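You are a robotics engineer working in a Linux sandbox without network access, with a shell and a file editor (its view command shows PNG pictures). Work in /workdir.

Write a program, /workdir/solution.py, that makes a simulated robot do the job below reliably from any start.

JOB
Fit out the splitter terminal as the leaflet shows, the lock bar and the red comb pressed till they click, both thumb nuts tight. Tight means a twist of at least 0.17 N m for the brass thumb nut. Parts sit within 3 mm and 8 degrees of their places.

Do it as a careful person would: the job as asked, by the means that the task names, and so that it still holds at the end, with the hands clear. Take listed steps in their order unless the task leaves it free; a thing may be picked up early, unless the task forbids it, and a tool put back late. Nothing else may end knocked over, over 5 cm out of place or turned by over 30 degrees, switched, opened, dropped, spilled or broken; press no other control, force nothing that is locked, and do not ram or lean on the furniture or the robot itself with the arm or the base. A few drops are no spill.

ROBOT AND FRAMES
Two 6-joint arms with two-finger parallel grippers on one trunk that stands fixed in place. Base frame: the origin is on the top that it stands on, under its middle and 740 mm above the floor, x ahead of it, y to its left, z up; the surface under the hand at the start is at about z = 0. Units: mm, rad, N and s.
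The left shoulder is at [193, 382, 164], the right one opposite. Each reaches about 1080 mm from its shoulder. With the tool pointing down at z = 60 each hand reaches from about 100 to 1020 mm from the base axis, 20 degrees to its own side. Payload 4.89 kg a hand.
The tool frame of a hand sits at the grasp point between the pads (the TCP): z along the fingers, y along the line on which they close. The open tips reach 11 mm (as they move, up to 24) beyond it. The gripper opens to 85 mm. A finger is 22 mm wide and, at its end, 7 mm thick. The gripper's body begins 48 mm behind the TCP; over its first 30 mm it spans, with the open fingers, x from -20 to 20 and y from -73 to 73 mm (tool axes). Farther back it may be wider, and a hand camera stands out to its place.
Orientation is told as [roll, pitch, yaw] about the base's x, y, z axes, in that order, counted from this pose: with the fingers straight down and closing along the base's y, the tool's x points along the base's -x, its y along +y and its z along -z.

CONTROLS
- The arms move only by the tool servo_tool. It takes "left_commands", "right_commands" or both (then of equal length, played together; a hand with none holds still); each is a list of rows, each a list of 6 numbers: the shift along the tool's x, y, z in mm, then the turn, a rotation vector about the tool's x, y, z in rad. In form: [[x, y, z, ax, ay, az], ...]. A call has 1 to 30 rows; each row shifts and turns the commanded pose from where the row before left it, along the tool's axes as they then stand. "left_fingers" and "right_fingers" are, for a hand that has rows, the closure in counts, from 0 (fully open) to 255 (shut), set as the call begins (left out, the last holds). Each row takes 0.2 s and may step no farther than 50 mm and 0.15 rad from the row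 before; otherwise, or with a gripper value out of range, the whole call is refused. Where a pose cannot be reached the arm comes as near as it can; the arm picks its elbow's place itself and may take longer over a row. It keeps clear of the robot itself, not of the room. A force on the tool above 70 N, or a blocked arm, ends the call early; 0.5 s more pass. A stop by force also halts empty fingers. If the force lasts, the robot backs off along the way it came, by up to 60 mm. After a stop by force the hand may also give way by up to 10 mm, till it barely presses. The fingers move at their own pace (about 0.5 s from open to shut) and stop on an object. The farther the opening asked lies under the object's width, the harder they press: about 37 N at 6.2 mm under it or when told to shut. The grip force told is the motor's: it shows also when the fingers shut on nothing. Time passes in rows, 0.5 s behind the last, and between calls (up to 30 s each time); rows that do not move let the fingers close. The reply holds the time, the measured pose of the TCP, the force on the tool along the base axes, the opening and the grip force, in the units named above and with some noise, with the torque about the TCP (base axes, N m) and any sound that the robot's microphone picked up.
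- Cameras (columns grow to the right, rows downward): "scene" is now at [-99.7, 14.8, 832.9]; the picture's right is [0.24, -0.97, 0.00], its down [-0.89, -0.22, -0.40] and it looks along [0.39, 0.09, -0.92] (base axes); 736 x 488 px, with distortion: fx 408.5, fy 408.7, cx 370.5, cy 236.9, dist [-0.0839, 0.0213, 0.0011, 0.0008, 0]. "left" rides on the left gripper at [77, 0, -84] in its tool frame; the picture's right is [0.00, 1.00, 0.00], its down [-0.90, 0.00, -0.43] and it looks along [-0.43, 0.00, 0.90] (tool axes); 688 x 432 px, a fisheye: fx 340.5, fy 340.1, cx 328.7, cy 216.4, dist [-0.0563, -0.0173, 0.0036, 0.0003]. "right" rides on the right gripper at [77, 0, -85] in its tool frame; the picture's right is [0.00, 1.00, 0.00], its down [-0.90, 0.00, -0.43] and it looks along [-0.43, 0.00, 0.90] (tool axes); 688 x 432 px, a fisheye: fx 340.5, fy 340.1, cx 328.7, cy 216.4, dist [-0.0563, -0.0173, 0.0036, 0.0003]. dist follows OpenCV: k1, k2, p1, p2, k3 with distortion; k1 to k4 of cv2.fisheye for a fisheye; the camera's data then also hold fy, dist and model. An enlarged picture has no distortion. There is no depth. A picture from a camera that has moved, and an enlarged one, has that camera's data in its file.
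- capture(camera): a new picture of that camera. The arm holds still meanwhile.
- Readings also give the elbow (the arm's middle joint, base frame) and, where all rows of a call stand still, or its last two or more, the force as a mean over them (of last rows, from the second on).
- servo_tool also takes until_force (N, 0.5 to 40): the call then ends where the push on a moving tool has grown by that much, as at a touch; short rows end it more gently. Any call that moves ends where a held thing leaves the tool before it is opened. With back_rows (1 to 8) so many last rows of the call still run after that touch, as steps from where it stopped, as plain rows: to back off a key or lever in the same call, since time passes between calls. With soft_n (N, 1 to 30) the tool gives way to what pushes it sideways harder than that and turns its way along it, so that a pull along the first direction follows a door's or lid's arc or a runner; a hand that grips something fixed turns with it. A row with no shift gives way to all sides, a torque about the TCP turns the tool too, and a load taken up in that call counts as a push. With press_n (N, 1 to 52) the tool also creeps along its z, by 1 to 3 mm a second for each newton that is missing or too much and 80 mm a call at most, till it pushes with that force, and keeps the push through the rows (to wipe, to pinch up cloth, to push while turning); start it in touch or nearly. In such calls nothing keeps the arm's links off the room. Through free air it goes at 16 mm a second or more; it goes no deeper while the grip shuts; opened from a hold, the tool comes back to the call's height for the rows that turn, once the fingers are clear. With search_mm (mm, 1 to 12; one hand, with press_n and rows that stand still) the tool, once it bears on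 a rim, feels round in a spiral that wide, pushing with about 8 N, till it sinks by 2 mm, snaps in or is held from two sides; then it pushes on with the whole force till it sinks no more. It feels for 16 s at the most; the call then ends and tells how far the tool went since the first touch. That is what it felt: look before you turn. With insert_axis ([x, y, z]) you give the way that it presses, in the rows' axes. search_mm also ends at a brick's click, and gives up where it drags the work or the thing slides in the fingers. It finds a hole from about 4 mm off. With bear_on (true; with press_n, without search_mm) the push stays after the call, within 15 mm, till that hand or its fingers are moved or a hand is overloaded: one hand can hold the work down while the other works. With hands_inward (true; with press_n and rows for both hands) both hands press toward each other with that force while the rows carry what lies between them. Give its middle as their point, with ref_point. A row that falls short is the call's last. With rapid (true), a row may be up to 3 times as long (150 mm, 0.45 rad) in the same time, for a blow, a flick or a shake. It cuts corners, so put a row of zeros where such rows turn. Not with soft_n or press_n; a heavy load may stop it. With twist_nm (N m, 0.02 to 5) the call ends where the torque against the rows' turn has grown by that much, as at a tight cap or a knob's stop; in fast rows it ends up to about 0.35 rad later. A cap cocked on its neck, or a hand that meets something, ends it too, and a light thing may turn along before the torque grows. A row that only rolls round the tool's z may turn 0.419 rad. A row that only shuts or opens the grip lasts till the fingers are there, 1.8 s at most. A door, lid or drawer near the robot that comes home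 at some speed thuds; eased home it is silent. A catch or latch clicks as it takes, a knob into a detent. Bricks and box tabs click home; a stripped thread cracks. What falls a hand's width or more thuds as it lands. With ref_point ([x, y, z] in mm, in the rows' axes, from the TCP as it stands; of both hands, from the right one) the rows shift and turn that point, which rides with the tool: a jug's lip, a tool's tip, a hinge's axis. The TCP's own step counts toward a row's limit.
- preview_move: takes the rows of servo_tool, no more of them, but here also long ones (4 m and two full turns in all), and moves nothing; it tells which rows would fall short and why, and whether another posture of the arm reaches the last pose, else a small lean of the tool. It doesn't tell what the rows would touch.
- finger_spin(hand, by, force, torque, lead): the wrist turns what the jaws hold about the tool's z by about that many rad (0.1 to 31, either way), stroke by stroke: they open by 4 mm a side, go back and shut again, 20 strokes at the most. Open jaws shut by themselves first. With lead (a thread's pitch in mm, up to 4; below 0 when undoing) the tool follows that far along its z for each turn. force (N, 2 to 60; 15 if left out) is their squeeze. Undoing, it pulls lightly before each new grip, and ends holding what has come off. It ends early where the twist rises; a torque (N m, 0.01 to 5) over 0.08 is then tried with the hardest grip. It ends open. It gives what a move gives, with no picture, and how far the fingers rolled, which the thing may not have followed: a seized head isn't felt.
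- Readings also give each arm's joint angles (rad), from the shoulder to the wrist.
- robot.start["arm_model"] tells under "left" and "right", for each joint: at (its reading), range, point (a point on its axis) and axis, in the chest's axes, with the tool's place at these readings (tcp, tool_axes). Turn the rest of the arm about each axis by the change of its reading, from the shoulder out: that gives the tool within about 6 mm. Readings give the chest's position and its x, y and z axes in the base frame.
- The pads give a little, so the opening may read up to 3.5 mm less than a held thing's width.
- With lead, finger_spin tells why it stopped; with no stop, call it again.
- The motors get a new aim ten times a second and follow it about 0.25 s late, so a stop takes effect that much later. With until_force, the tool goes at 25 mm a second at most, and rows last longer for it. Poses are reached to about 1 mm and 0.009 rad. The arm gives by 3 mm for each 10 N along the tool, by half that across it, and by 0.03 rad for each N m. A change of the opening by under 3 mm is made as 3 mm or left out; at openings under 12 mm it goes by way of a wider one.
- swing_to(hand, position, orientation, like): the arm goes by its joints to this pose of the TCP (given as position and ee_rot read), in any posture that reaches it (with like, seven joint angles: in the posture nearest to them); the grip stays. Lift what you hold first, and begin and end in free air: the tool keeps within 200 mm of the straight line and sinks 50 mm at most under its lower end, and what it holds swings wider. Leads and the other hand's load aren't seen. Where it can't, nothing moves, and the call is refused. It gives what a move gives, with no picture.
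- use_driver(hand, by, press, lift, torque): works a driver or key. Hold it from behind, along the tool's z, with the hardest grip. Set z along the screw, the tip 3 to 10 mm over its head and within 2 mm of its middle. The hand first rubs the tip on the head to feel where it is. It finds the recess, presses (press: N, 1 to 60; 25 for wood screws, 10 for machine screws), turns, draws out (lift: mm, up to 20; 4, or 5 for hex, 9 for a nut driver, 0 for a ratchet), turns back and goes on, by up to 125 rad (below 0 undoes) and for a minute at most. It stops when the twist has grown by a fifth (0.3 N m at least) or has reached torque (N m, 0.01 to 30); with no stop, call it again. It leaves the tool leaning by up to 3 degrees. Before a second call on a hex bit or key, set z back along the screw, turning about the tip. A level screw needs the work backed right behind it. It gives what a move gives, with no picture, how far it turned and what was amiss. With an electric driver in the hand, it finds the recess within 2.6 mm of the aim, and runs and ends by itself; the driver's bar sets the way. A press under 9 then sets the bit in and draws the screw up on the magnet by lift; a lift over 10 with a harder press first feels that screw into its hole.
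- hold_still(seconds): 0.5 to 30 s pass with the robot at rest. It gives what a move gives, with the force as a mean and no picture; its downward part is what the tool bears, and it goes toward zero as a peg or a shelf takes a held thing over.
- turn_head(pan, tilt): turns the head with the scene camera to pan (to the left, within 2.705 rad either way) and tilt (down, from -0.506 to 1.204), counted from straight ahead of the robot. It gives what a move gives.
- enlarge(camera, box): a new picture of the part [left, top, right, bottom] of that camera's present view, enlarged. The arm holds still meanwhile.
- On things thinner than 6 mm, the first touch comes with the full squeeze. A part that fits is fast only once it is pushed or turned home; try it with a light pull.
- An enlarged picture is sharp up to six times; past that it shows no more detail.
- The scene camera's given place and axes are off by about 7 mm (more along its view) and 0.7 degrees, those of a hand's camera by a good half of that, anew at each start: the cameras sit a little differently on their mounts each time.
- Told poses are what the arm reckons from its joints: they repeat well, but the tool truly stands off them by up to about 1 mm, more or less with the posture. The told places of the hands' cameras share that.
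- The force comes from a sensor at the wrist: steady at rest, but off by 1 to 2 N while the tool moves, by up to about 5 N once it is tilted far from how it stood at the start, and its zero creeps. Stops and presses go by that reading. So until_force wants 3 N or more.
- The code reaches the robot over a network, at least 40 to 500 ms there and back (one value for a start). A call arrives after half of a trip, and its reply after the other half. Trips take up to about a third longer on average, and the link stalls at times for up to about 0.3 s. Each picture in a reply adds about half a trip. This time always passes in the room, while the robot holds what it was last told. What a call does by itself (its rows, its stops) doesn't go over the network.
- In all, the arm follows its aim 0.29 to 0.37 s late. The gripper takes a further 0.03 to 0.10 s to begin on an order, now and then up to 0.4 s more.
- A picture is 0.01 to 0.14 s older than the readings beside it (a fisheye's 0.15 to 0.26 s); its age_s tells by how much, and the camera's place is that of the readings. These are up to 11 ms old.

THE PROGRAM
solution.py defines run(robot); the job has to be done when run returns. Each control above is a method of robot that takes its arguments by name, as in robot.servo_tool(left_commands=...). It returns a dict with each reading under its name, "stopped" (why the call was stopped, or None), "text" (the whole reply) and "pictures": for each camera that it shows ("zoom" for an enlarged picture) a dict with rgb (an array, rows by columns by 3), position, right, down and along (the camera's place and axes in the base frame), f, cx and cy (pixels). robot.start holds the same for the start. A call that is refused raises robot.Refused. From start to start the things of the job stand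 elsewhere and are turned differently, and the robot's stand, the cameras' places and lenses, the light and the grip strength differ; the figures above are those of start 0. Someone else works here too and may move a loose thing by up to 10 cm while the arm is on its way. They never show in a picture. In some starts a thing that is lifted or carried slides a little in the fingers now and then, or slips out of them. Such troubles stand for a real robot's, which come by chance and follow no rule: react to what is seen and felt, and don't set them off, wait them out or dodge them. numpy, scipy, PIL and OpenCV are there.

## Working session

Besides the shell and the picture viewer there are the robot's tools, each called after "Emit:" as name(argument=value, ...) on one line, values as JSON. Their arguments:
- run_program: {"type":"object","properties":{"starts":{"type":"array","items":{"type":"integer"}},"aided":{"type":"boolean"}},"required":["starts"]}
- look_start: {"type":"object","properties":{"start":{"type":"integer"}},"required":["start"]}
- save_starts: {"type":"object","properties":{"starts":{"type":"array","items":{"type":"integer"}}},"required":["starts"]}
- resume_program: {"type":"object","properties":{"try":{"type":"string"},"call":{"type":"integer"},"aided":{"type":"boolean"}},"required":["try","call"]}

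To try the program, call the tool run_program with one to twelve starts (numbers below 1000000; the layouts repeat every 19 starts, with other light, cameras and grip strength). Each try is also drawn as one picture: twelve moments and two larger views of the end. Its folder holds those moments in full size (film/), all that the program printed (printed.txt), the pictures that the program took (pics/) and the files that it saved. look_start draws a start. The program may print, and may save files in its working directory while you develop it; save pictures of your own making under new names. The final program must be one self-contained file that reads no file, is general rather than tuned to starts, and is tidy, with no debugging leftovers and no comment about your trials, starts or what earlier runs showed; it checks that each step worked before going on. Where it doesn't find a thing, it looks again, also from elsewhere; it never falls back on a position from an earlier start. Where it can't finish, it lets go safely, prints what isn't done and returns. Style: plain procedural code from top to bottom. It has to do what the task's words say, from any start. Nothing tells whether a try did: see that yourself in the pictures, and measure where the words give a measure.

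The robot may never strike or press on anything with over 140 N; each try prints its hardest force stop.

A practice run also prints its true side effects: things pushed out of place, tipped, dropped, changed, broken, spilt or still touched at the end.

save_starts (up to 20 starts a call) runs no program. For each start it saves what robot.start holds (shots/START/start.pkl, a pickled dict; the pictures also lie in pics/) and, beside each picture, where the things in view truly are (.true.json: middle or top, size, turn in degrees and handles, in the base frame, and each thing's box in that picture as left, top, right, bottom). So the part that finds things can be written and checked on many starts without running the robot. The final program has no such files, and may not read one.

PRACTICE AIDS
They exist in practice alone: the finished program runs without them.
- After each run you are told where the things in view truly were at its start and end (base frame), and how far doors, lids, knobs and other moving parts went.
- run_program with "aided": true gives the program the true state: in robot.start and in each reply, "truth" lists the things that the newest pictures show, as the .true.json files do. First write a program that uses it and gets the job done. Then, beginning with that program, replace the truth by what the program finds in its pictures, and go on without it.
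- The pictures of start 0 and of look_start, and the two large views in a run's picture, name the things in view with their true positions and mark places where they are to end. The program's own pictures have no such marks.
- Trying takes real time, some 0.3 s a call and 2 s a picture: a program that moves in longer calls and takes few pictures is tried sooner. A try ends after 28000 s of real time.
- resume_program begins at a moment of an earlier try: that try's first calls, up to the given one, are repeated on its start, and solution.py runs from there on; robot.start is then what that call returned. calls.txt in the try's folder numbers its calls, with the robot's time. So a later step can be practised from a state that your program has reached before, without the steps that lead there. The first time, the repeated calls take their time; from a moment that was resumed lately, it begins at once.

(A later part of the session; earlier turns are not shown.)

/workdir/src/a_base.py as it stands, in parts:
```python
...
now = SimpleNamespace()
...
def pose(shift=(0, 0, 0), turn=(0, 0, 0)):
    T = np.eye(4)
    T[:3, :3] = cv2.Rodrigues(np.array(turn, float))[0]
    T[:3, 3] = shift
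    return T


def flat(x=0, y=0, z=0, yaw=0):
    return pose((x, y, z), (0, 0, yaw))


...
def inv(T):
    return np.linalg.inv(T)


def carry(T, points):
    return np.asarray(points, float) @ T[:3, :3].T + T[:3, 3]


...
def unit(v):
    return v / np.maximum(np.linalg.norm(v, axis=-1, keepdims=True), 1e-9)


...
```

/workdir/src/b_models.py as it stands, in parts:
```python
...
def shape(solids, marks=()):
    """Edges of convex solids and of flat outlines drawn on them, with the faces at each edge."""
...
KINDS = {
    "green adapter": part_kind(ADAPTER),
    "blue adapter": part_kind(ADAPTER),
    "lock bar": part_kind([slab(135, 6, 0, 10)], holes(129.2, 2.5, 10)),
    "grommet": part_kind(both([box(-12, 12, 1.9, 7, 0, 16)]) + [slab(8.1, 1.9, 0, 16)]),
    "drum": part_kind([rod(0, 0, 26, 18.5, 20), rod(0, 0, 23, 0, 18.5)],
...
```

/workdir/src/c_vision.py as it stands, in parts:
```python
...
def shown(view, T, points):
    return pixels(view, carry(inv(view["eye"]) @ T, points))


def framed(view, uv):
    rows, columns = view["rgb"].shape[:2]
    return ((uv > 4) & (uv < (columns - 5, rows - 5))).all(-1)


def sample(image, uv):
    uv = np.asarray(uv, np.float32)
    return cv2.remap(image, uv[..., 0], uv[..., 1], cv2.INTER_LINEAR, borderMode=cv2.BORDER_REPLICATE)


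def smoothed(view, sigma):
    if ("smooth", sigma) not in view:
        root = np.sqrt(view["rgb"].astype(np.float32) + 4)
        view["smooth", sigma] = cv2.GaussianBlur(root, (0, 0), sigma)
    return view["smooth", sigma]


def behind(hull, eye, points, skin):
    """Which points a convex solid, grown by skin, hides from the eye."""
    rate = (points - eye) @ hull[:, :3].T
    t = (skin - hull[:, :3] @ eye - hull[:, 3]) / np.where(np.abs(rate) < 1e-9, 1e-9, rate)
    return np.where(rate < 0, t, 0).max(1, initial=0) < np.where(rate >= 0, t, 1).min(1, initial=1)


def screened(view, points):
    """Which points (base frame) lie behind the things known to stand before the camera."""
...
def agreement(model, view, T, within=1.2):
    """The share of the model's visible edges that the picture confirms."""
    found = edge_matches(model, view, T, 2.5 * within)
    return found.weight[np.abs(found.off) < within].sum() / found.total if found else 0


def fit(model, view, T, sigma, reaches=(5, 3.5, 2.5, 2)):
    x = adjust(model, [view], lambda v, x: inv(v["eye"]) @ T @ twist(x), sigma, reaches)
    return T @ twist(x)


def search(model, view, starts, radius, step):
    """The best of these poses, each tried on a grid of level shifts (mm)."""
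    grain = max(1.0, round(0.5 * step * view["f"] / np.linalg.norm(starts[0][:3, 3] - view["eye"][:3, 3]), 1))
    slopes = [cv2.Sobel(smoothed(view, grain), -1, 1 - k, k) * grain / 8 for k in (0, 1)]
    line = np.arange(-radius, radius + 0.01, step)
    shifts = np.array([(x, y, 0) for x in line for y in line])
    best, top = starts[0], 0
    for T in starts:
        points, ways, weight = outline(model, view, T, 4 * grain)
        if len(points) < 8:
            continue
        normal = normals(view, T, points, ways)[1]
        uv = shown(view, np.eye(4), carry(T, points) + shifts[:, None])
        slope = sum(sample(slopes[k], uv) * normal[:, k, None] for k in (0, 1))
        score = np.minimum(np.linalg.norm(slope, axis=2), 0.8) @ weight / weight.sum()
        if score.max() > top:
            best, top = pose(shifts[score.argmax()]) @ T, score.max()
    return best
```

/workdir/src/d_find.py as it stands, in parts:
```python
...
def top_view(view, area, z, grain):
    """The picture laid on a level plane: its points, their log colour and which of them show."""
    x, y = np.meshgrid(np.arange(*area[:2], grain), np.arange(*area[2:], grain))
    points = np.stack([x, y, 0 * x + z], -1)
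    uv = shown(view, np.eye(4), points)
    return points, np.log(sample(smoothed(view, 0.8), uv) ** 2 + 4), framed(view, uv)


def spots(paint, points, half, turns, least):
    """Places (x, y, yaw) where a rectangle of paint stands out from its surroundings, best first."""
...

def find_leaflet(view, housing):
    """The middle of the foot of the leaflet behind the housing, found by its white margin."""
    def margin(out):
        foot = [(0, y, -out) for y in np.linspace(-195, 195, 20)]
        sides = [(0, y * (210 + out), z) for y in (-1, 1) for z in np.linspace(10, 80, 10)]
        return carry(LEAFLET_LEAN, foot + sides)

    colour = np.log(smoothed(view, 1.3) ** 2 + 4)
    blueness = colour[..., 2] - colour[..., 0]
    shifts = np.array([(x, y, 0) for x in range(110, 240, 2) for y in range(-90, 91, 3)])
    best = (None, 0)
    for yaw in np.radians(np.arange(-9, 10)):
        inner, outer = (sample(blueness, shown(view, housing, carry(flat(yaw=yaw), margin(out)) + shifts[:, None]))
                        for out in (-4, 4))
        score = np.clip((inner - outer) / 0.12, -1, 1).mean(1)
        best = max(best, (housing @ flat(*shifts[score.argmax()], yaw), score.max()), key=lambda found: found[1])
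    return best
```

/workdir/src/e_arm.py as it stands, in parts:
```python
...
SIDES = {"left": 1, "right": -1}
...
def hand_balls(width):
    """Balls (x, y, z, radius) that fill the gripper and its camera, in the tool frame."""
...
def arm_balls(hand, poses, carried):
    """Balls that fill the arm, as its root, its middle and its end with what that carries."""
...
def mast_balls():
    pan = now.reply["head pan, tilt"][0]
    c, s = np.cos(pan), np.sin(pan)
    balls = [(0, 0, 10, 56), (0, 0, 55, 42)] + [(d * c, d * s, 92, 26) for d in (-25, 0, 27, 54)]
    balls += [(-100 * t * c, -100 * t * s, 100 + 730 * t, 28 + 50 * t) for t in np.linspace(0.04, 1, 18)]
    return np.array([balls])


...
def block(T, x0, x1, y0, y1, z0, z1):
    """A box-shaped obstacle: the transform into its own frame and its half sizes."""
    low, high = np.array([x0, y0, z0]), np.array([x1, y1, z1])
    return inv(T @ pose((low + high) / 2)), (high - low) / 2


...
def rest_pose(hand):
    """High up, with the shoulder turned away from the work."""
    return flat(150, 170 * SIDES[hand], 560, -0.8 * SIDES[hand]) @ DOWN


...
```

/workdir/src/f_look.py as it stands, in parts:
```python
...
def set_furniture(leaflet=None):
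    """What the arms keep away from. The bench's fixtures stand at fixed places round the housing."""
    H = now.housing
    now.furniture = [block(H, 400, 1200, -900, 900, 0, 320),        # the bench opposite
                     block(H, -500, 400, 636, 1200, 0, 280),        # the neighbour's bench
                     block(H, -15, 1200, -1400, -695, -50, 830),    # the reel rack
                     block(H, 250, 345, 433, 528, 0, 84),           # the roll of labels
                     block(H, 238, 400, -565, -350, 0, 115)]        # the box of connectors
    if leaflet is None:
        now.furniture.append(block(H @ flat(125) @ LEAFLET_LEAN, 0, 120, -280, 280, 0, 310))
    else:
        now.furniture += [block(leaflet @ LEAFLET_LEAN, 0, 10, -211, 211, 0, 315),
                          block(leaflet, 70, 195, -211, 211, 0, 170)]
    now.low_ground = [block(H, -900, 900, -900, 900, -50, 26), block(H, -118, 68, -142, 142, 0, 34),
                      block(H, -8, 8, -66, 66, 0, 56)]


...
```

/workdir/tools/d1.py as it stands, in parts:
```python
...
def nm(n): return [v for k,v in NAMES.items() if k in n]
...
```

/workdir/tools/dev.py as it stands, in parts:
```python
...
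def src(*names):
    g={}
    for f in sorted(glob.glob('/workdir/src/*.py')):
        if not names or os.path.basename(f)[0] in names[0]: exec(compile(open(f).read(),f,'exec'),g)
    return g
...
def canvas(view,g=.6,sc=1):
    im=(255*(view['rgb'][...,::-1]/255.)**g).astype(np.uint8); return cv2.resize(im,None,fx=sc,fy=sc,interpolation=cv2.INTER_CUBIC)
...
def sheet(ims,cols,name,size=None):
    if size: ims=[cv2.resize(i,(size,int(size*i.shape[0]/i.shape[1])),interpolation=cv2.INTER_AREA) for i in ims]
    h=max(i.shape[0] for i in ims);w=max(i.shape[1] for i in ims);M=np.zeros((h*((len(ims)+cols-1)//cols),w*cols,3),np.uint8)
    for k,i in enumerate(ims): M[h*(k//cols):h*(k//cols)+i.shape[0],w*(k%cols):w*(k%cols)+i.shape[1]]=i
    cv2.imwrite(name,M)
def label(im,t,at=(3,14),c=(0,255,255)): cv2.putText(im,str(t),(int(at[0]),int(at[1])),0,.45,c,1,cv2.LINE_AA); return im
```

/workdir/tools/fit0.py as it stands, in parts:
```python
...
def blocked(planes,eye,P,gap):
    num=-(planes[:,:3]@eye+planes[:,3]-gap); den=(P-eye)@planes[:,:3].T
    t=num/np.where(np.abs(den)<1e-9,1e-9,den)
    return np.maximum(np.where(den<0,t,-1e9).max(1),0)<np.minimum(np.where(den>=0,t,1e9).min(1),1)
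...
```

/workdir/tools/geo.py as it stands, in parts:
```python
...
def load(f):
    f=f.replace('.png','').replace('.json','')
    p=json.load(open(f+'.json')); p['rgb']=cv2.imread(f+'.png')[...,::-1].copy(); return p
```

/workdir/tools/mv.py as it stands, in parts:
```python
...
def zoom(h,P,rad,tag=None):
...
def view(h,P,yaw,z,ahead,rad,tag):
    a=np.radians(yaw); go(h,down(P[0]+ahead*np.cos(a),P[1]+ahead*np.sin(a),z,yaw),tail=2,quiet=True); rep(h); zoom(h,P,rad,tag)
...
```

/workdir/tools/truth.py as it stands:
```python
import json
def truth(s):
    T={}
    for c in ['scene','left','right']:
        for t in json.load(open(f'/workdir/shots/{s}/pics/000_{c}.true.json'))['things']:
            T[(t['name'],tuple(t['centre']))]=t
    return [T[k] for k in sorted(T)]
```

```bash
cd /workdir && cat > tools/d2.py <<'E'
from dev import *
from truth import truth
from d1 import nm
G=src('abcd');globals().update({k:v for k,v in G.items() if not k.startswith('__')})
for st in sys.argv[1:]:
    d=glob.glob(f'/workdir/runs/01[23]_start{st}')[0];H=pickle.load(open(d+'/state.pk','rb'))[0];TR=[(nm(t['name'])[0],t) for t in truth(int(st)) if nm(t['name'])]
    views=[pickle.load(open(f'{d}/tile{k}.pkl','rb')) for k in range(6)]
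    ims=[]
    for n,t in TR:
        c=np.array(t['centre']);T=flat(c[0],c[1],0,np.radians(t['yaw']))
        v=min(views,key=lambda v:np.abs(shown(v,T,[0,0,0])/v['rgb'].shape[1::-1]-.5).max())
        pts,col,seen=top_view(v,(c[0]-150,c[0]+150,c[1]-150,c[1]+150),0,3)
        tab=np.median(col[seen],0);k=KINDS[n]
        P=np.array([(x,y,k.size[2]) for x in np.linspace(-.6,.6,9)*min(k.size[0],12 if n=='cover' else 999) for y in np.linspace(-.6,.6,9)*min(k.size[1],6 if n=='cover' else 999)])
        cc=np.log(sample(smoothed(v,.8),shown(v,T,P)[None])[0]**2+4)-tab
        print(st,n,np.median(cc,0),np.exp(tab).round())
E
cd tools && python d2.py 0 1 2 3 5 7 9 11 13 18 | sort -k2,3 -s | awk '{k=$2$3; if(c[k]++%2==0) print}' | cut -c1-70 | pr -2 -t -w 150
```

```text
0 blue adapter [-1.09 -0.39  0.22] [139. 128. 103.]			   7 green adapter [-0.62 -0.01 -0.31] [158. 154. 134.]
1 blue adapter [-1.47 -0.51  0.19] [148. 137. 111.]			   7 green adapter [-0.48  0.01 -0.23] [166. 164. 145.]
2 blue adapter [-0.29 -0.08  0.23] [168. 156. 139.]			   9 green adapter [-1.07 -0.06 -0.53] [151. 147. 127.]
3 blue adapter [-0.74 -0.3   0.19] [168. 161. 140.]			   9 green adapter [-0.46  0.02 -0.21] [163. 159. 139.]
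5 blue adapter [-0.46 -0.16  0.25] [138. 132. 115.]			   11 green adapter [-0.28  0.08 -0.05] [169. 150. 127.]
7 blue adapter [-1.35 -0.46  0.18] [153. 150. 130.]			   11 green adapter [-0.29  0.05 -0.08] [177. 159. 136.]
9 blue adapter [-0.42 -0.14  0.27] [158. 154. 136.]			   13 green adapter [-0.71 -0.03 -0.39] [151. 144. 121.]
11 blue adapter [-0.32 -0.07  0.3 ] [163. 144. 121.]			   13 green adapter [-0.21  0.11  0.02] [143. 137. 116.]
13 blue adapter [-0.91 -0.34  0.23] [145. 137. 114.]			   18 green adapter [-0.6  -0.08 -0.39] [73. 78. 68.]
18 blue adapter [-1.79 -0.52  0.21] [117. 112.	93.]			   18 green adapter [-0.37  0.06 -0.09] [141. 136. 117.]
2 cassette [0.16 0.22 0.3 ] [157. 143. 120.]				   2 grommet [-1.05 -1.03 -1.  ] [172. 161. 145.]
5 cassette [0.2	 0.23 0.31] [117. 110.	89.]				   2 grommet [-1.08 -1.07 -1.03] [173. 162. 146.]
0 cassette [0.21 0.27 0.39] [127. 114.	86.]				   0 grommet [-1.1  -1.07 -1.02] [152. 143. 120.]
3 cassette [0.23 0.27 0.36] [150. 142. 118.]				   5 grommet [-1.15 -1.11 -1.02] [139. 132. 115.]
7 cassette [0.24 0.3  0.39] [145. 139. 116.]				   3 grommet [-1.17 -1.13 -1.07] [170. 164. 145.]
1 cassette [0.25 0.29 0.41] [136. 126.	98.]				   5 grommet [-1.19 -1.14 -1.05] [136. 129. 113.]
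9 cassette [0.29 0.34 0.44] [132. 126. 104.]				   1 grommet [-1.23 -1.16 -1.03] [130. 122.  98.]
0 cover [-1.7  -0.52  0.21] [139. 126.	99.]				   18 grommet [-1.24 -1.18 -1.05] [133. 128. 110.]
2 cover [-1.85 -0.53  0.16] [161. 147. 124.]				   9 grommet [-1.25 -1.2  -1.1 ] [162. 158. 139.]
5 cover [-2.   -0.48  0.29] [119. 110.	89.]				   3 grommet [-1.26 -1.2  -1.14] [171. 163. 145.]
11 cover [-2.28 -0.61  0.15] [156. 136. 108.]				   7 grommet [-1.27 -1.22 -1.13] [162. 159. 143.]
7 cover [-2.32 -0.52  0.26] [127. 124. 104.]				   13 grommet [-1.28 -1.22 -1.12] [151. 144. 121.]
13 cover [-2.34 -0.62  0.17] [137. 127. 100.]				   9 grommet [-1.3  -1.25 -1.14] [156. 151. 133.]
18 cover [-2.36 -0.57  0.24] [115. 109.	 87.]				   11 grommet [-1.3  -1.25 -1.17] [174. 156. 133.]
1 cover [-2.4  -0.61  0.22] [137. 125.	95.]				   13 grommet [-1.31 -1.25 -1.15] [147. 140. 117.]
3 cover [-2.44 -0.61  0.14] [157. 147. 123.]				   1 grommet [-1.33 -1.27 -1.11] [128. 120.  95.]
0 drum [-0.21 -0.04  0.24] [155. 145. 124.]				   18 grommet [-1.46 -1.38 -1.23] [136. 130. 109.]
0 drum [-0.24 -0.05  0.23] [155. 146. 124.]				   0 grommet [-1.49 -1.42 -1.32] [135. 124.  98.]
2 drum [-0.27 -0.09  0.19] [175. 164. 147.]				   0 lock bar [-0.25 -0.22 -0.19] [147. 138. 117.]
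5 drum [-0.34 -0.11  0.23] [144. 138. 122.]				   1 lock bar [-0.09 -0.1  -0.11] [148. 139. 113.]
7 drum [-0.35 -0.11  0.23] [169. 166. 149.]				   2 lock bar [0.01 0.01 0.  ] [175. 164. 148.]
5 drum [-0.36 -0.11  0.25] [143. 136. 120.]				   3 lock bar [0.03 0.03 0.03] [170. 164. 145.]
18 drum [-0.37 -0.09  0.34] [134. 128. 109.]				   5 lock bar [0.02 0.02 0.03] [143. 136. 118.]
3 drum [-0.38 -0.13  0.23] [173. 165. 146.]				   7 lock bar [-0.06 -0.07 -0.08] [169. 166. 149.]
3 drum [-0.39 -0.14  0.22] [174. 167. 148.]				   9 lock bar [0.01 0.01 0.01] [161. 157. 138.]
9 drum [-0.47 -0.17  0.27] [147. 143. 124.]				   11 lock bar [-0.1  -0.21 -0.5 ] [172. 153. 128.]
2 drum [-0.5  -0.2   0.19] [168. 156. 138.]				   13 lock bar [0.09 0.09 0.13] [126. 119.  96.]
11 drum [-0.52 -0.2   0.23] [176. 158. 133.]				   18 lock bar [ 0.04  0.02 -0.12] [137. 131. 111.]
18 drum [-0.55 -0.2   0.26] [143. 138. 117.]				   11 spacer [-0.11 -0.02  0.14] [156. 136. 109.]
1 drum [-0.59 -0.22  0.26] [161. 151. 126.]				   11 spacer [-0.12 -0.03  0.15] [148. 129. 103.]
13 drum [-0.66 -0.26  0.21] [157. 150. 129.]				   18 spacer [-0.14 -0.06  0.09] [105. 101.  82.]
9 drum [-0.68 -0.27  0.2 ] [161. 156. 138.]				   3 spacer [-0.16 -0.06  0.07] [141. 132. 110.]
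11 drum [-0.78 -0.33  0.23] [162. 143. 118.]				   0 spacer [-0.19 -0.13  0.05] [131. 119.  93.]
1 drum [-0.79 -0.29  0.29] [153. 143. 116.]				   9 spacer [-0.26 -0.17  0.02] [117. 111.  91.]
7 drum [-0.93 -0.52 -0.07] [126. 129. 114.]				   3 spacer [-0.27 -0.28 -0.15] [147. 149. 125.]
13 drum [-1.02 -0.37  0.27] [137. 130. 106.]				   9 spacer [-0.32 -0.23 -0.07] [134. 128. 106.]
0 green adapter [-0.37	0.06 -0.12] [139. 129. 104.]			   1 spacer [-0.33 -0.22 -0.04] [139. 126.  96.]
0 green adapter [-0.16	0.08 -0.  ] [151. 143. 122.]			   13 spacer [-0.33 -0.23 -0.06] [135. 126.  99.]
1 green adapter [-0.48	0.07 -0.15] [148. 138. 112.]			   2 spacer [-0.35 -0.28 -0.16] [157. 145. 123.]
1 green adapter [-0.58	0.04 -0.25] [153. 143. 117.]			   2 spacer [-0.36 -0.3	 -0.17] [160. 145. 123.]
2 green adapter [-0.86 -0.06 -0.53] [163. 151. 132.]			   5 spacer [-0.39 -0.29 -0.13] [124. 115.  94.]
2 green adapter [-0.24	0.04 -0.08] [175. 163. 146.]			   1 spacer [-0.41 -0.3	 -0.15] [140. 127.  97.]
3 green adapter [-1.52 -0.12 -0.71] [161. 153. 131.]			   0 spacer [-0.42 -0.32 -0.19] [142. 129. 101.]
3 green adapter [-0.24	0.08 -0.04] [168. 161. 141.]			   18 spacer [-0.45 -0.34 -0.16] [115. 109.  87.]
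5 green adapter [-0.37	0.06 -0.12] [132. 125. 106.]			   13 spacer [-0.47 -0.4  -0.24] [134. 125.  99.]
5 green adapter [-0.65 -0.02 -0.34] [136. 129. 110.]			   7 thumb nut [-0.43 -0.62 -2.59] [146. 140. 116.]
```

```bash
cd /workdir && python - <<'E'
s=open('src/c_vision.py').read()
s=s.replace('''    slopes = [cv2.Sobel(smoothed(view, grain), -1, 1 - k, k) * grain / 8 for k in (0, 1)]
''','''    if ("slopes", grain) not in view:
        view["slopes", grain] = [cv2.Sobel(smoothed(view, grain), -1, 1 - k, k) * grain / 8 for k in (0, 1)]
    slopes = view["slopes", grain]
''').replace("grain = max(1.0, round(0.5 * step * view[\"f\"] / np.linalg.norm(starts[0][:3, 3] - view[\"eye\"][:3, 3]), 1))","grain = max(1.0, round(step * zoom(view, starts[0])) / 2)")
s=s.replace('''def framed(view, uv):''','''def zoom(view, T):
    """Pixels for each millimetre at that place."""
    return view["f"] / np.linalg.norm(T[:3, 3] - view["eye"][:3, 3])


def framed(view, uv):''')
open('src/c_vision.py','w').write(s)
s=open('src/d_find.py').read()
s=s[:s.index('def find_leaflet')]
s+='''def paint_of(name, colour):
    """How much each point looks like that part, from its log colour counted from the bench's."""
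    r, g, b = np.moveaxis(colour, -1, 0)
    blue, grey, dark, yellow = (b - r - 0.25) / 0.2, (b - r) / 0.22, (-g - 0.4) / 0.5, (g - b - 0.1) / 0.4
    paint = {"green adapter": (g - np.maximum(r, b)) / 0.08, "blue adapter": blue, "drum": blue, "cover": blue,
             "lock bar": (r - b - 0.1) / 0.2, "comb": (r - g - 0.1) / 0.3, "grommet": dark,
             "spacer": np.maximum(grey, dark), "cassette": grey, "thumb nut": np.maximum(yellow, grey),
             "splitter": np.max([dark, yellow, grey], 0)}
    return np.clip(paint[name], 0, 1)


def settle(kind, view, T, radius, swing):
    """Fit a part that lies level within radius mm and swing rad of T."""
    step = 2.2 / kind.size[0]
    yaws = np.arange(-int(swing / step), int(swing / step) + 1) * step * kind.turns
    T = search(kind, view, [T @ flat(yaw=a) for a in np.unique(yaws)], radius, 1.5)
    reach = max(3.0, 1.6 * zoom(view, T))
    return fit(kind, view, T, (2, 2, 0.2, 0.002, 0.002, step * kind.turns + 1e-4), (reach, reach, 0.6 * reach, 2.5, 2))


def scan(view, area, names):
    """The parts of these kinds that the picture shows within the area, as (quality, name, pose)."""
    found = []
    for name in names:
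        kind = KINDS[name]
        half = {"cover": (12, 6), "drum": (18, 18)}.get(name, np.array(kind.size[:2]))
        points, colour, seen = top_view(view, area, kind.size[2], 2.0 if half[0] < 50 else 3.0)
        if seen.sum() < 100:
            continue
        paint = paint_of(name, colour - np.median(colour[seen], 0)) * seen
        turns = np.linspace(0, np.pi, int(half[0] / 2) if kind.turns else 1, endpoint=False)
        for x, y, yaw in spots(paint, points, half, turns, 0.25)[:7]:
            T = settle(kind, view, flat(x, y, 0, yaw), 7.5, np.pi / 2 if half[0] < 19 else 7 / half[0])
            found.append((agreement(kind, view, T), name, T))
    return found
'''
open('src/d_find.py','w').write(s)
s=open('tools/d1.py').read().replace("'lock':","'lock bar':")
open('tools/d1.py','w').write(s)
E
cat > tools/d3.py <<'E'
from dev import *
from truth import truth
from d1 import nm
G=src('abcd');globals().update({k:v for k,v in G.items() if not k.startswith('__')})
for st in sys.argv[1:]:
    d=glob.glob(f'/workdir/runs/01[23]_start{st}')[0];H=pickle.load(open(d+'/state.pk','rb'))[0];TR=[(nm(t['name'])[0],t) for t in truth(int(st)) if nm(t['name'])]
    out={k:[] for k in KINDS};t0=time.time()
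    for k,(x,y) in enumerate(itertools.product((-170,160),(-340,0,340))):
        v=pickle.load(open(f'{d}/tile{k}.pkl','rb'));c=carry(H,(x,y,0))
        for s,name,T in scan(v,(c[0]-200,c[0]+200,c[1]-260,c[1]+260),KINDS):
            ok=[n for n,t in TR if np.hypot(*(t['centre'][:2]-T[:2,3]))<6 and n==name]
            out[name].append((s,bool(ok),*T[:2,3]))
    print(st,'%.1fs'%(time.time()-t0))
    for name in out: print('  ',name,sum(n==name for n,t in TR),' '.join('%d%s'%(100*s,'*'*ok) for s,ok,_,_ in sorted(out[name])[::-1][:12]))
E
cd tools && python d3.py 7 1 2
```

```text
7 28.4s
   green adapter 3 92* 91* 89* 88* 88* 87 77* 41 41 13
   blue adapter 2 96* 89* 60 59 43 41 40 38 37 34 34 33
   lock bar 1 98* 94* 89 88 84 82 78 67 60 60 60 60
   grommet 2 56 54 52 50 50 50 48 46 46 46 45 45
   drum 2 98* 97* 96* 40 31 25 25 25 25 25 24 24
   splitter 1 54 49 48 47 42 38 36 35 33 33 32 32
   spacer 2 70* 69* 68 67* 60 56 51 48 47 46 46 45
   cassette 1 82* 39 39 36 33 33 33 33 33 32 31 31
   comb 0 63 57 52 52 50 50 49 47 42 40 38 38
   cover 1 63* 58* 57 53 53 49 45 44 39 38 38 37
   thumb nut 1 78* 74* 71 53 53 51 50 49 47 46 45 42
1 26.6s
   green adapter 4 93* 92* 84* 79* 74*
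   blue adapter 2 100* 100* 96* 75* 57 57 56 56 50 41 39 39
   lock bar 1 99* 93* 88 86 82 78 77 63 47 46 46 42
   grommet 2 95* 73 71 61 53 52 48 48 47 46 44 44
   drum 2 96* 95* 94* 45 43 39 32 31 30 30 28 28
   splitter 1 63 60 52 38 36 35 34 32 30 29 28 27
   spacer 2 59 56 56* 54* 53* 53 52 52 51 46 45 44
   cassette 1 79* 43 38 37 37 36 34 33 33 33 29 28
   comb 0 72 68 61 60 45 45 40 40 37 37 36 34
   cover 1 71* 56* 51* 47 46 46 44 44 36 35 34 31
   thumb nut 0 77 69 67 50 49 48 46 44 43 42 36 36
2 28.8s
   green adapter 4 95* 92* 92* 90* 87* 79* 72* 61* 57*
   blue adapter 2 84* 79* 61 56 45 45 44 44 42 38 35 34
   lock bar 1 94* 90* 85 81 79 77 54 50 46 42 40 34
   grommet 2 87* 82* 62 59 59 57 57 54 54 52 52 49
   drum 2 98* 97* 96* 24 24 23 23 22 22 22 21 19
   splitter 1 44 36 36 35 33 32 31 31 30 29 28 27
   spacer 2 75 73 71 68 59 58 57 55 53 49 47 47
   cassette 1 49 42 31 26 26 24 22 21 21 20 20 18
   comb 0 97 77 70 67 63 58 46 45 45 43 42 38
   cover 1 59* 59* 59* 52* 49* 42 42 40 40 40 40 37
   thumb nut 0 77 75 73 56 54 52 52 46 45 45 41 39
```

```bash
cd /workdir && python - <<'E'
s=open('src/d_find.py').read()
s=s[:s.index('def scan')]
s+='''def blocked(view, points):
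    """Which points of the bench lie behind the robot, the housing or the furniture."""
    eye = view["eye"][:3, 3]
    rays = unit(points - eye)
    hidden = screened(view, points) | (np.abs(carry(inv(now.housing), points)[:, 1]) > 590)
    for *centre, radius in view["balls"]:
        hidden |= (rays @ (centre - eye)) > np.sqrt(max(((centre - eye) ** 2).sum() - (0.9 * radius) ** 2, 0))
    for into, half in now.furniture + now.shell:
        hull = np.c_[np.vstack([np.eye(3), -np.eye(3)]), -np.tile(half, 2)]
        hidden |= behind(hull, carry(into, eye), carry(into, points), 0)
    return hidden


def scan(view, area, names):
    """The parts of these kinds that the picture shows within the area, as (quality, name, pose)."""
    points, colour, seen = top_view(view, area, 9, 2.0)
    seen[seen] = ~blocked(view, points[seen])
    if seen.sum() < 100:
        return []
    colour -= np.median(colour[seen], 0)
    eye, found = view["eye"][:3, 3], []
    for name in names:
        kind = KINDS[name]
        half = {"cover": (12, 6), "drum": (18, 18)}.get(name, kind.size[:2])
        turns = np.linspace(0, np.pi, int(half[0] / 2) if kind.turns else 1, endpoint=False)
        height = kind.size[2] * (1 if name in ("drum", "thumb nut") else 0.7)
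        for x, y, yaw in spots(paint_of(name, colour) * seen, points, half, turns, 0.25)[:8]:
            x, y = eye[:2] + ((x, y) - eye[:2]) * (eye[2] - height) / (eye[2] - 9)
            T = settle(kind, view, flat(x, y, 0, yaw), 7.5, np.pi / 2 if half[0] < 19 else 7 / half[0])
            found.append((agreement(kind, view, T), name, T))
    return found
'''
open('src/d_find.py','w').write(s)
s=open('src/f_look.py').read()
s=s.replace('''    now.low_ground =''','''    now.shell = [block(H, -115, 65, -139.5, 139.5, 0, 12), block(H, -112, 65, -139.5, 139.5, 0, 28),
                 block(H, 24, 50, -163, 163, 0, 10), block(H, -86, -60, -163, 163, 0, 10)]
    now.low_ground =''')
open('src/f_look.py','w').write(s)
E
cat > tools/d3.py <<'E'
from dev import *
from truth import truth
from d1 import nm
G=src('abcdef');globals().update({k:v for k,v in G.items() if not k.startswith('__')})
def setup(st):
    d=glob.glob(f'/workdir/runs/01[23]_start{st}')[0];now.housing=H=pickle.load(open(d+'/state.pk','rb'))[0];now.reply={'head pan, tilt':(0,1.2)};set_furniture()
    balls=np.vstack([np.hstack(arm_balls(h,rest_pose(h)[None],hand_balls(85))[0])[0] for h in SIDES]+[mast_balls()[0][:12]])
    return d,H,balls
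if __name__=='__main__':
  for st in sys.argv[1:]:
    d,H,balls=setup(st);TR=[(nm(t['name'])[0],t) for t in truth(int(st)) if nm(t['name'])]
    out={k:[] for k in KINDS};t0=time.time();ims=[]
    for k,(x,y) in enumerate(itertools.product((-170,160),(-340,0,340))):
        v=pickle.load(open(f'{d}/tile{k}.pkl','rb'));c=carry(H,(x,y,0));v['balls']=balls;area=(c[0]-200,c[0]+200,c[1]-260,c[1]+260)
        im=canvas(v)
        for s,name,T in scan(v,area,KINDS):
            ok=[n for n,t in TR if np.hypot(*(t['centre'][:2]-T[:2,3]))<6 and n==name]
            out[name].append((s,bool(ok),*T[:2,3]))
            if s>.5: paint(G,im,KINDS[name],v,T)
        pts,_,seen=top_view(v,area,9,6.);b=blocked(v,pts[seen])
        for u in shown(v,np.eye(4),pts[seen][b]).astype(int): cv2.circle(im,tuple(u),1,(255,0,255),-1)
        ims.append(im)
    sheet(ims[::-1],3,f'/workdir/v/s{st}.png',660)
    print(st,'%.1fs'%(time.time()-t0))
    for name in out: print('  ',name,sum(n==name for n,t in TR),' '.join('%d%s'%(100*s,'*'*ok) for s,ok,_,_ in sorted(out[name])[::-1][:10]))
E
cd tools && python d3.py 7 1 2
```

```text
7 23.4s
   green adapter 3 91* 91* 89* 89* 88* 86 79* 64*
   blue adapter 2 93* 92 91 89* 54 52 50 48 47 41
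   lock bar 1 98*
   grommet 2 73* 58 58 56 53 53 52 48 48 47
   drum 2 97* 97* 96* 31 31 30 29 26 25 24
   splitter 1 48 47 43 42 42 41 36 32 30 28
   spacer 2 71* 68* 67* 57 55 52 52 51 51 50
   cassette 1 82* 77* 24 21 17 16 16 12
   comb 0 54 51 48 45 44 40 39 28 21
   cover 1 63* 62* 40 30 30 24 22 21 20 19
   thumb nut 1 79* 76 72 72* 54 48 45 44 44 44
1 22.0s
   green adapter 4 94* 92* 87* 77* 72*
   blue adapter 2 100* 97* 94 73* 58 56 52 52 52 49
   lock bar 1 99* 75
   grommet 2 95* 83* 62 58 55 53 52 51 51 50
   drum 2 95* 95* 94* 94* 43 43 34 34 32 32
   splitter 1 57 49 34 31 28 27 27 26 24 23
   spacer 2 57* 55 55 52* 50* 47 46 43 43 43
   cassette 1 64* 23 20 17 17 15 14 12 12 12
   comb 0 72 45 37 32 26 25 23 23 17
   cover 1 71* 70* 56* 53* 50* 35 28 24 22 19
   thumb nut 0 73 69 68 48 47 47 46 45 44 40
2 23.5s
   green adapter 4 95* 92* 92* 92* 84* 77* 73* 71* 57*
   blue adapter 2 84* 79* 55 48 48 45 43 40 39 37
   lock bar 1 88 82 75 73 52 50 32 21 20 20
   grommet 2 68* 63 60 58 57 57 55 53 52 51
   drum 2 98* 98* 96* 22 22 21 21 21 20 19
   splitter 1 44 43 31 24 23 23 23 22 22 21
   spacer 2 70 55 53 50 49 49 47 47 45 44
   cassette 1 55* 19 16 12 10
   comb 0 83 47 34 33 31 29 26 25 24
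   cover 1 62* 59* 59* 39* 36 34 19 17 17 16
   thumb nut 0 77 75 71 59 52 48 47 46 43 42
```

View /workdir/v/s2.png

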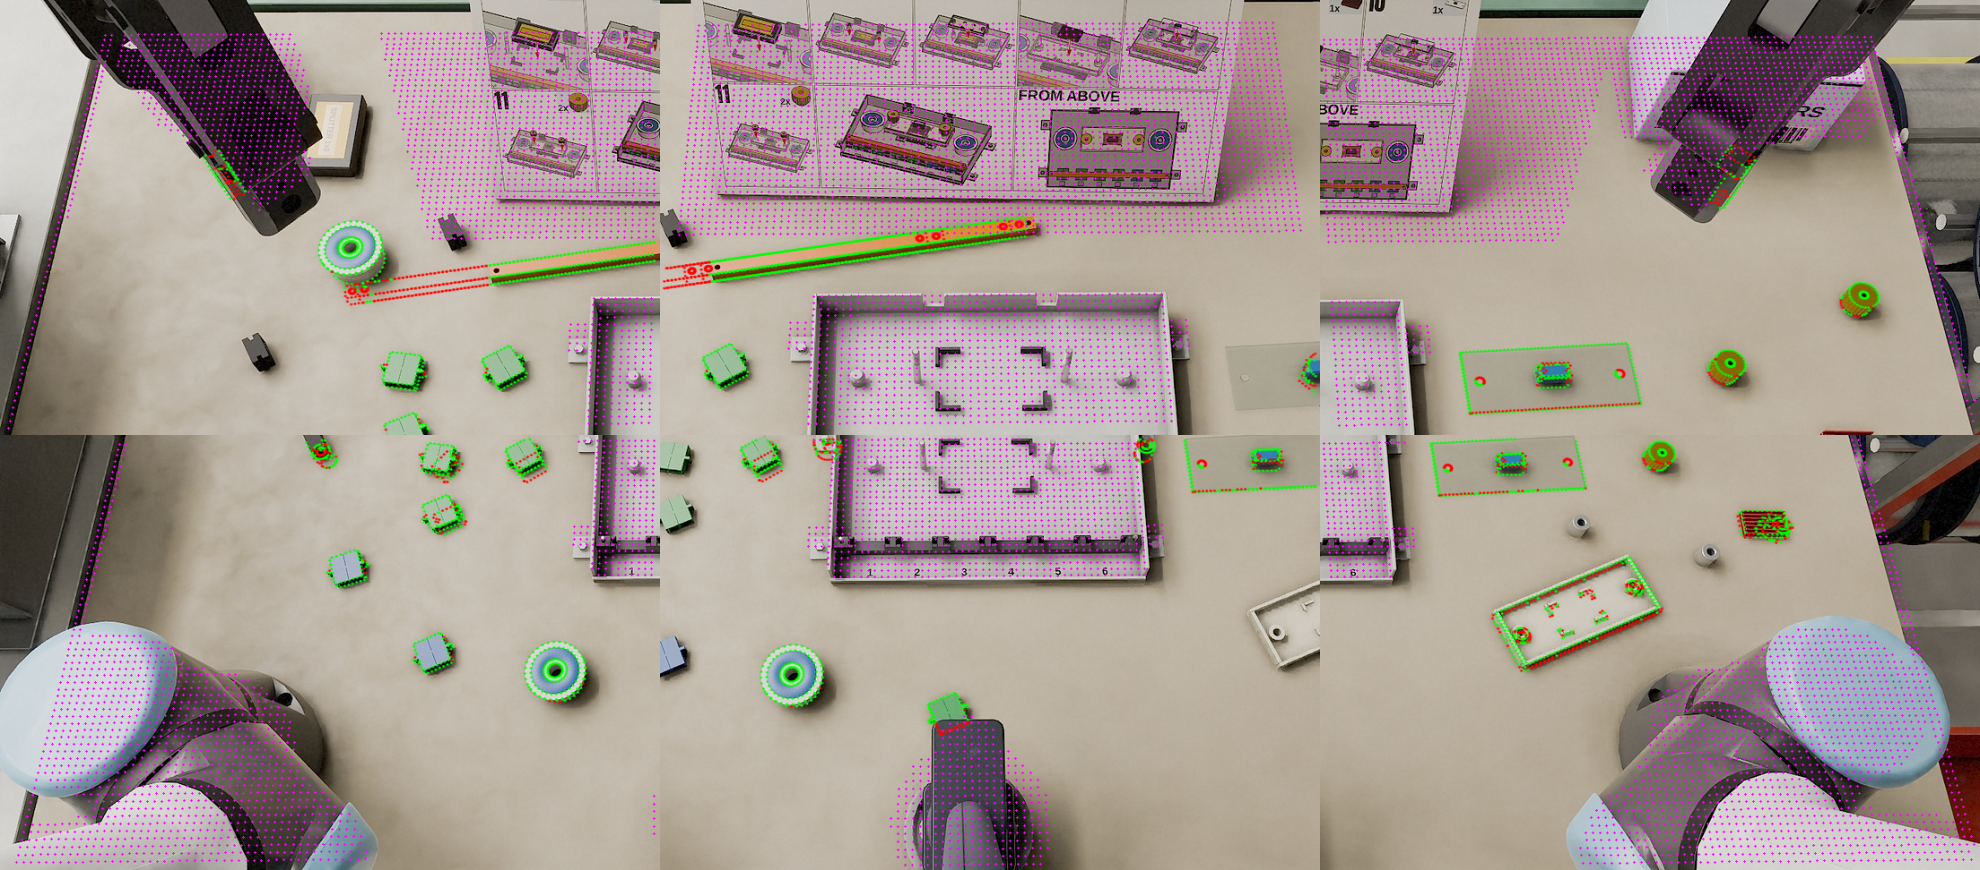

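```bash
cd /workdir && rm -f v/* && cat > tools/d4.py <<'E'
from d3 import *
ims=[]
for st in sys.argv[1:]:
    d,H,balls=setup(st);v=pickle.load(open(f'{d}/mid.pkl','rb'))
    y,x=np.meshgrid(np.arange(280,-280,-.6),np.arange(260,120,-.6))
    im=sample(canvas(v),shown(v,H,np.stack([x,y,0*x],-1)));ims.append(label(im,st))
sheet(ims,2,'/workdir/v/a.png')
E
cd tools && python d4.py 0 1 2 3 5 7 9 11 13 18
```

```text
(no output)
```

View /workdir/v/a.png

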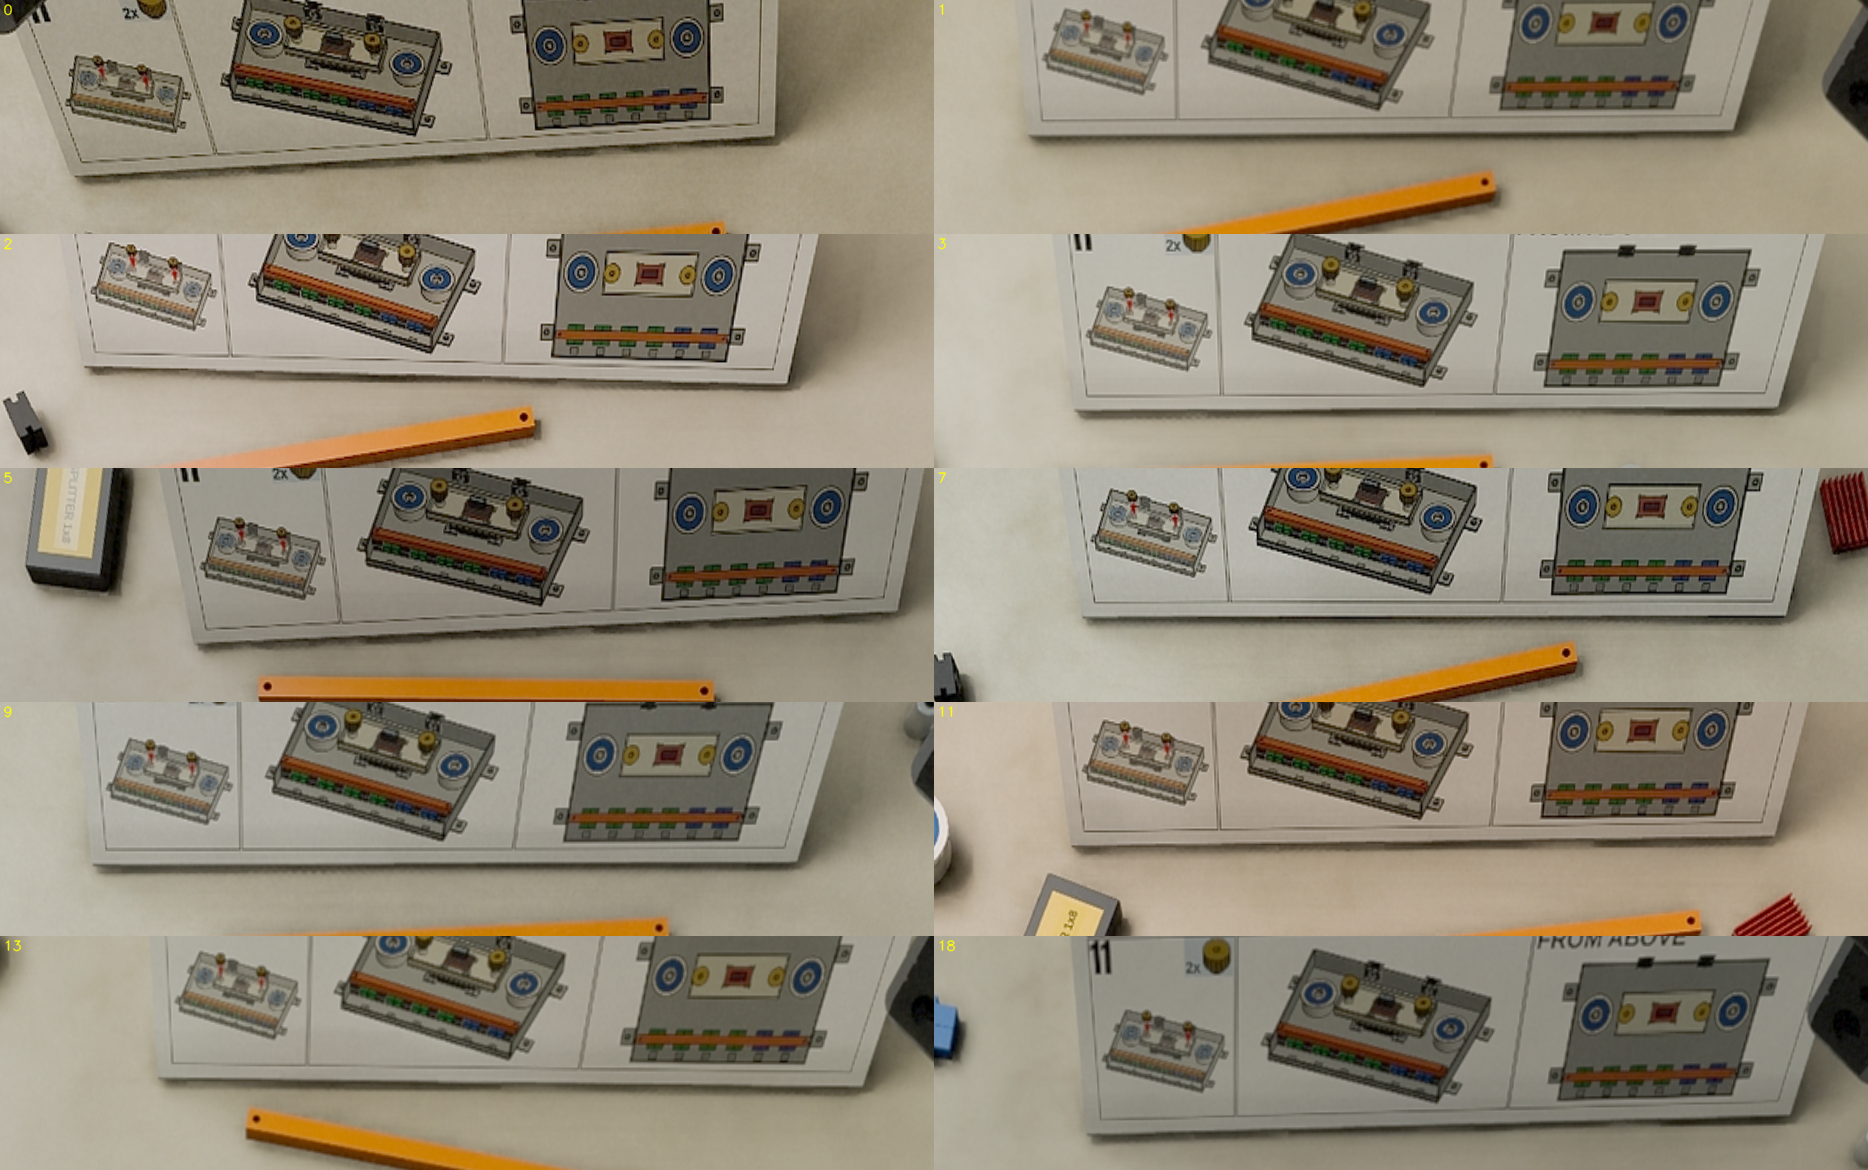

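```bash
cd /workdir && rm -f v/* && cat > tools/d5.py <<'E'
from d3 import *
C={0:((75,176),(775,135)),7:((1083-934,617-468),(1785-934,614-468)),13:((158,1079-936),(863,1087-936)),3:((1075-934,411-234),(1778-934,407-234))}
ims=[]
for st,c in C.items():
    d,H,balls=setup(st);v=pickle.load(open(f'{d}/mid.pkl','rb'))
    P=np.array([(260-.6*b,280-.6*a) for a,b in c]);m=P.mean(0);e=P[0]-P[1];L=H@flat(*m,0,np.arctan2(-e[0],e[1]))
    for lean in (.35,.5):
        y,z=np.meshgrid(np.arange(230,-230,-.5),np.arange(130,-10,-.5))
        im=sample(canvas(v),shown(v,L@pose(turn=(0,lean,0)),np.stack([0*y,y,z],-1)))
        for u in (40,880): cv2.line(im,(u,0),(u,280),(0,0,255))
        ims.append(label(im,(st,lean,m.round())))
sheet(ims,2,'/workdir/v/a.png')
E
cd tools && python d5.py
```

```text
(no output)
```

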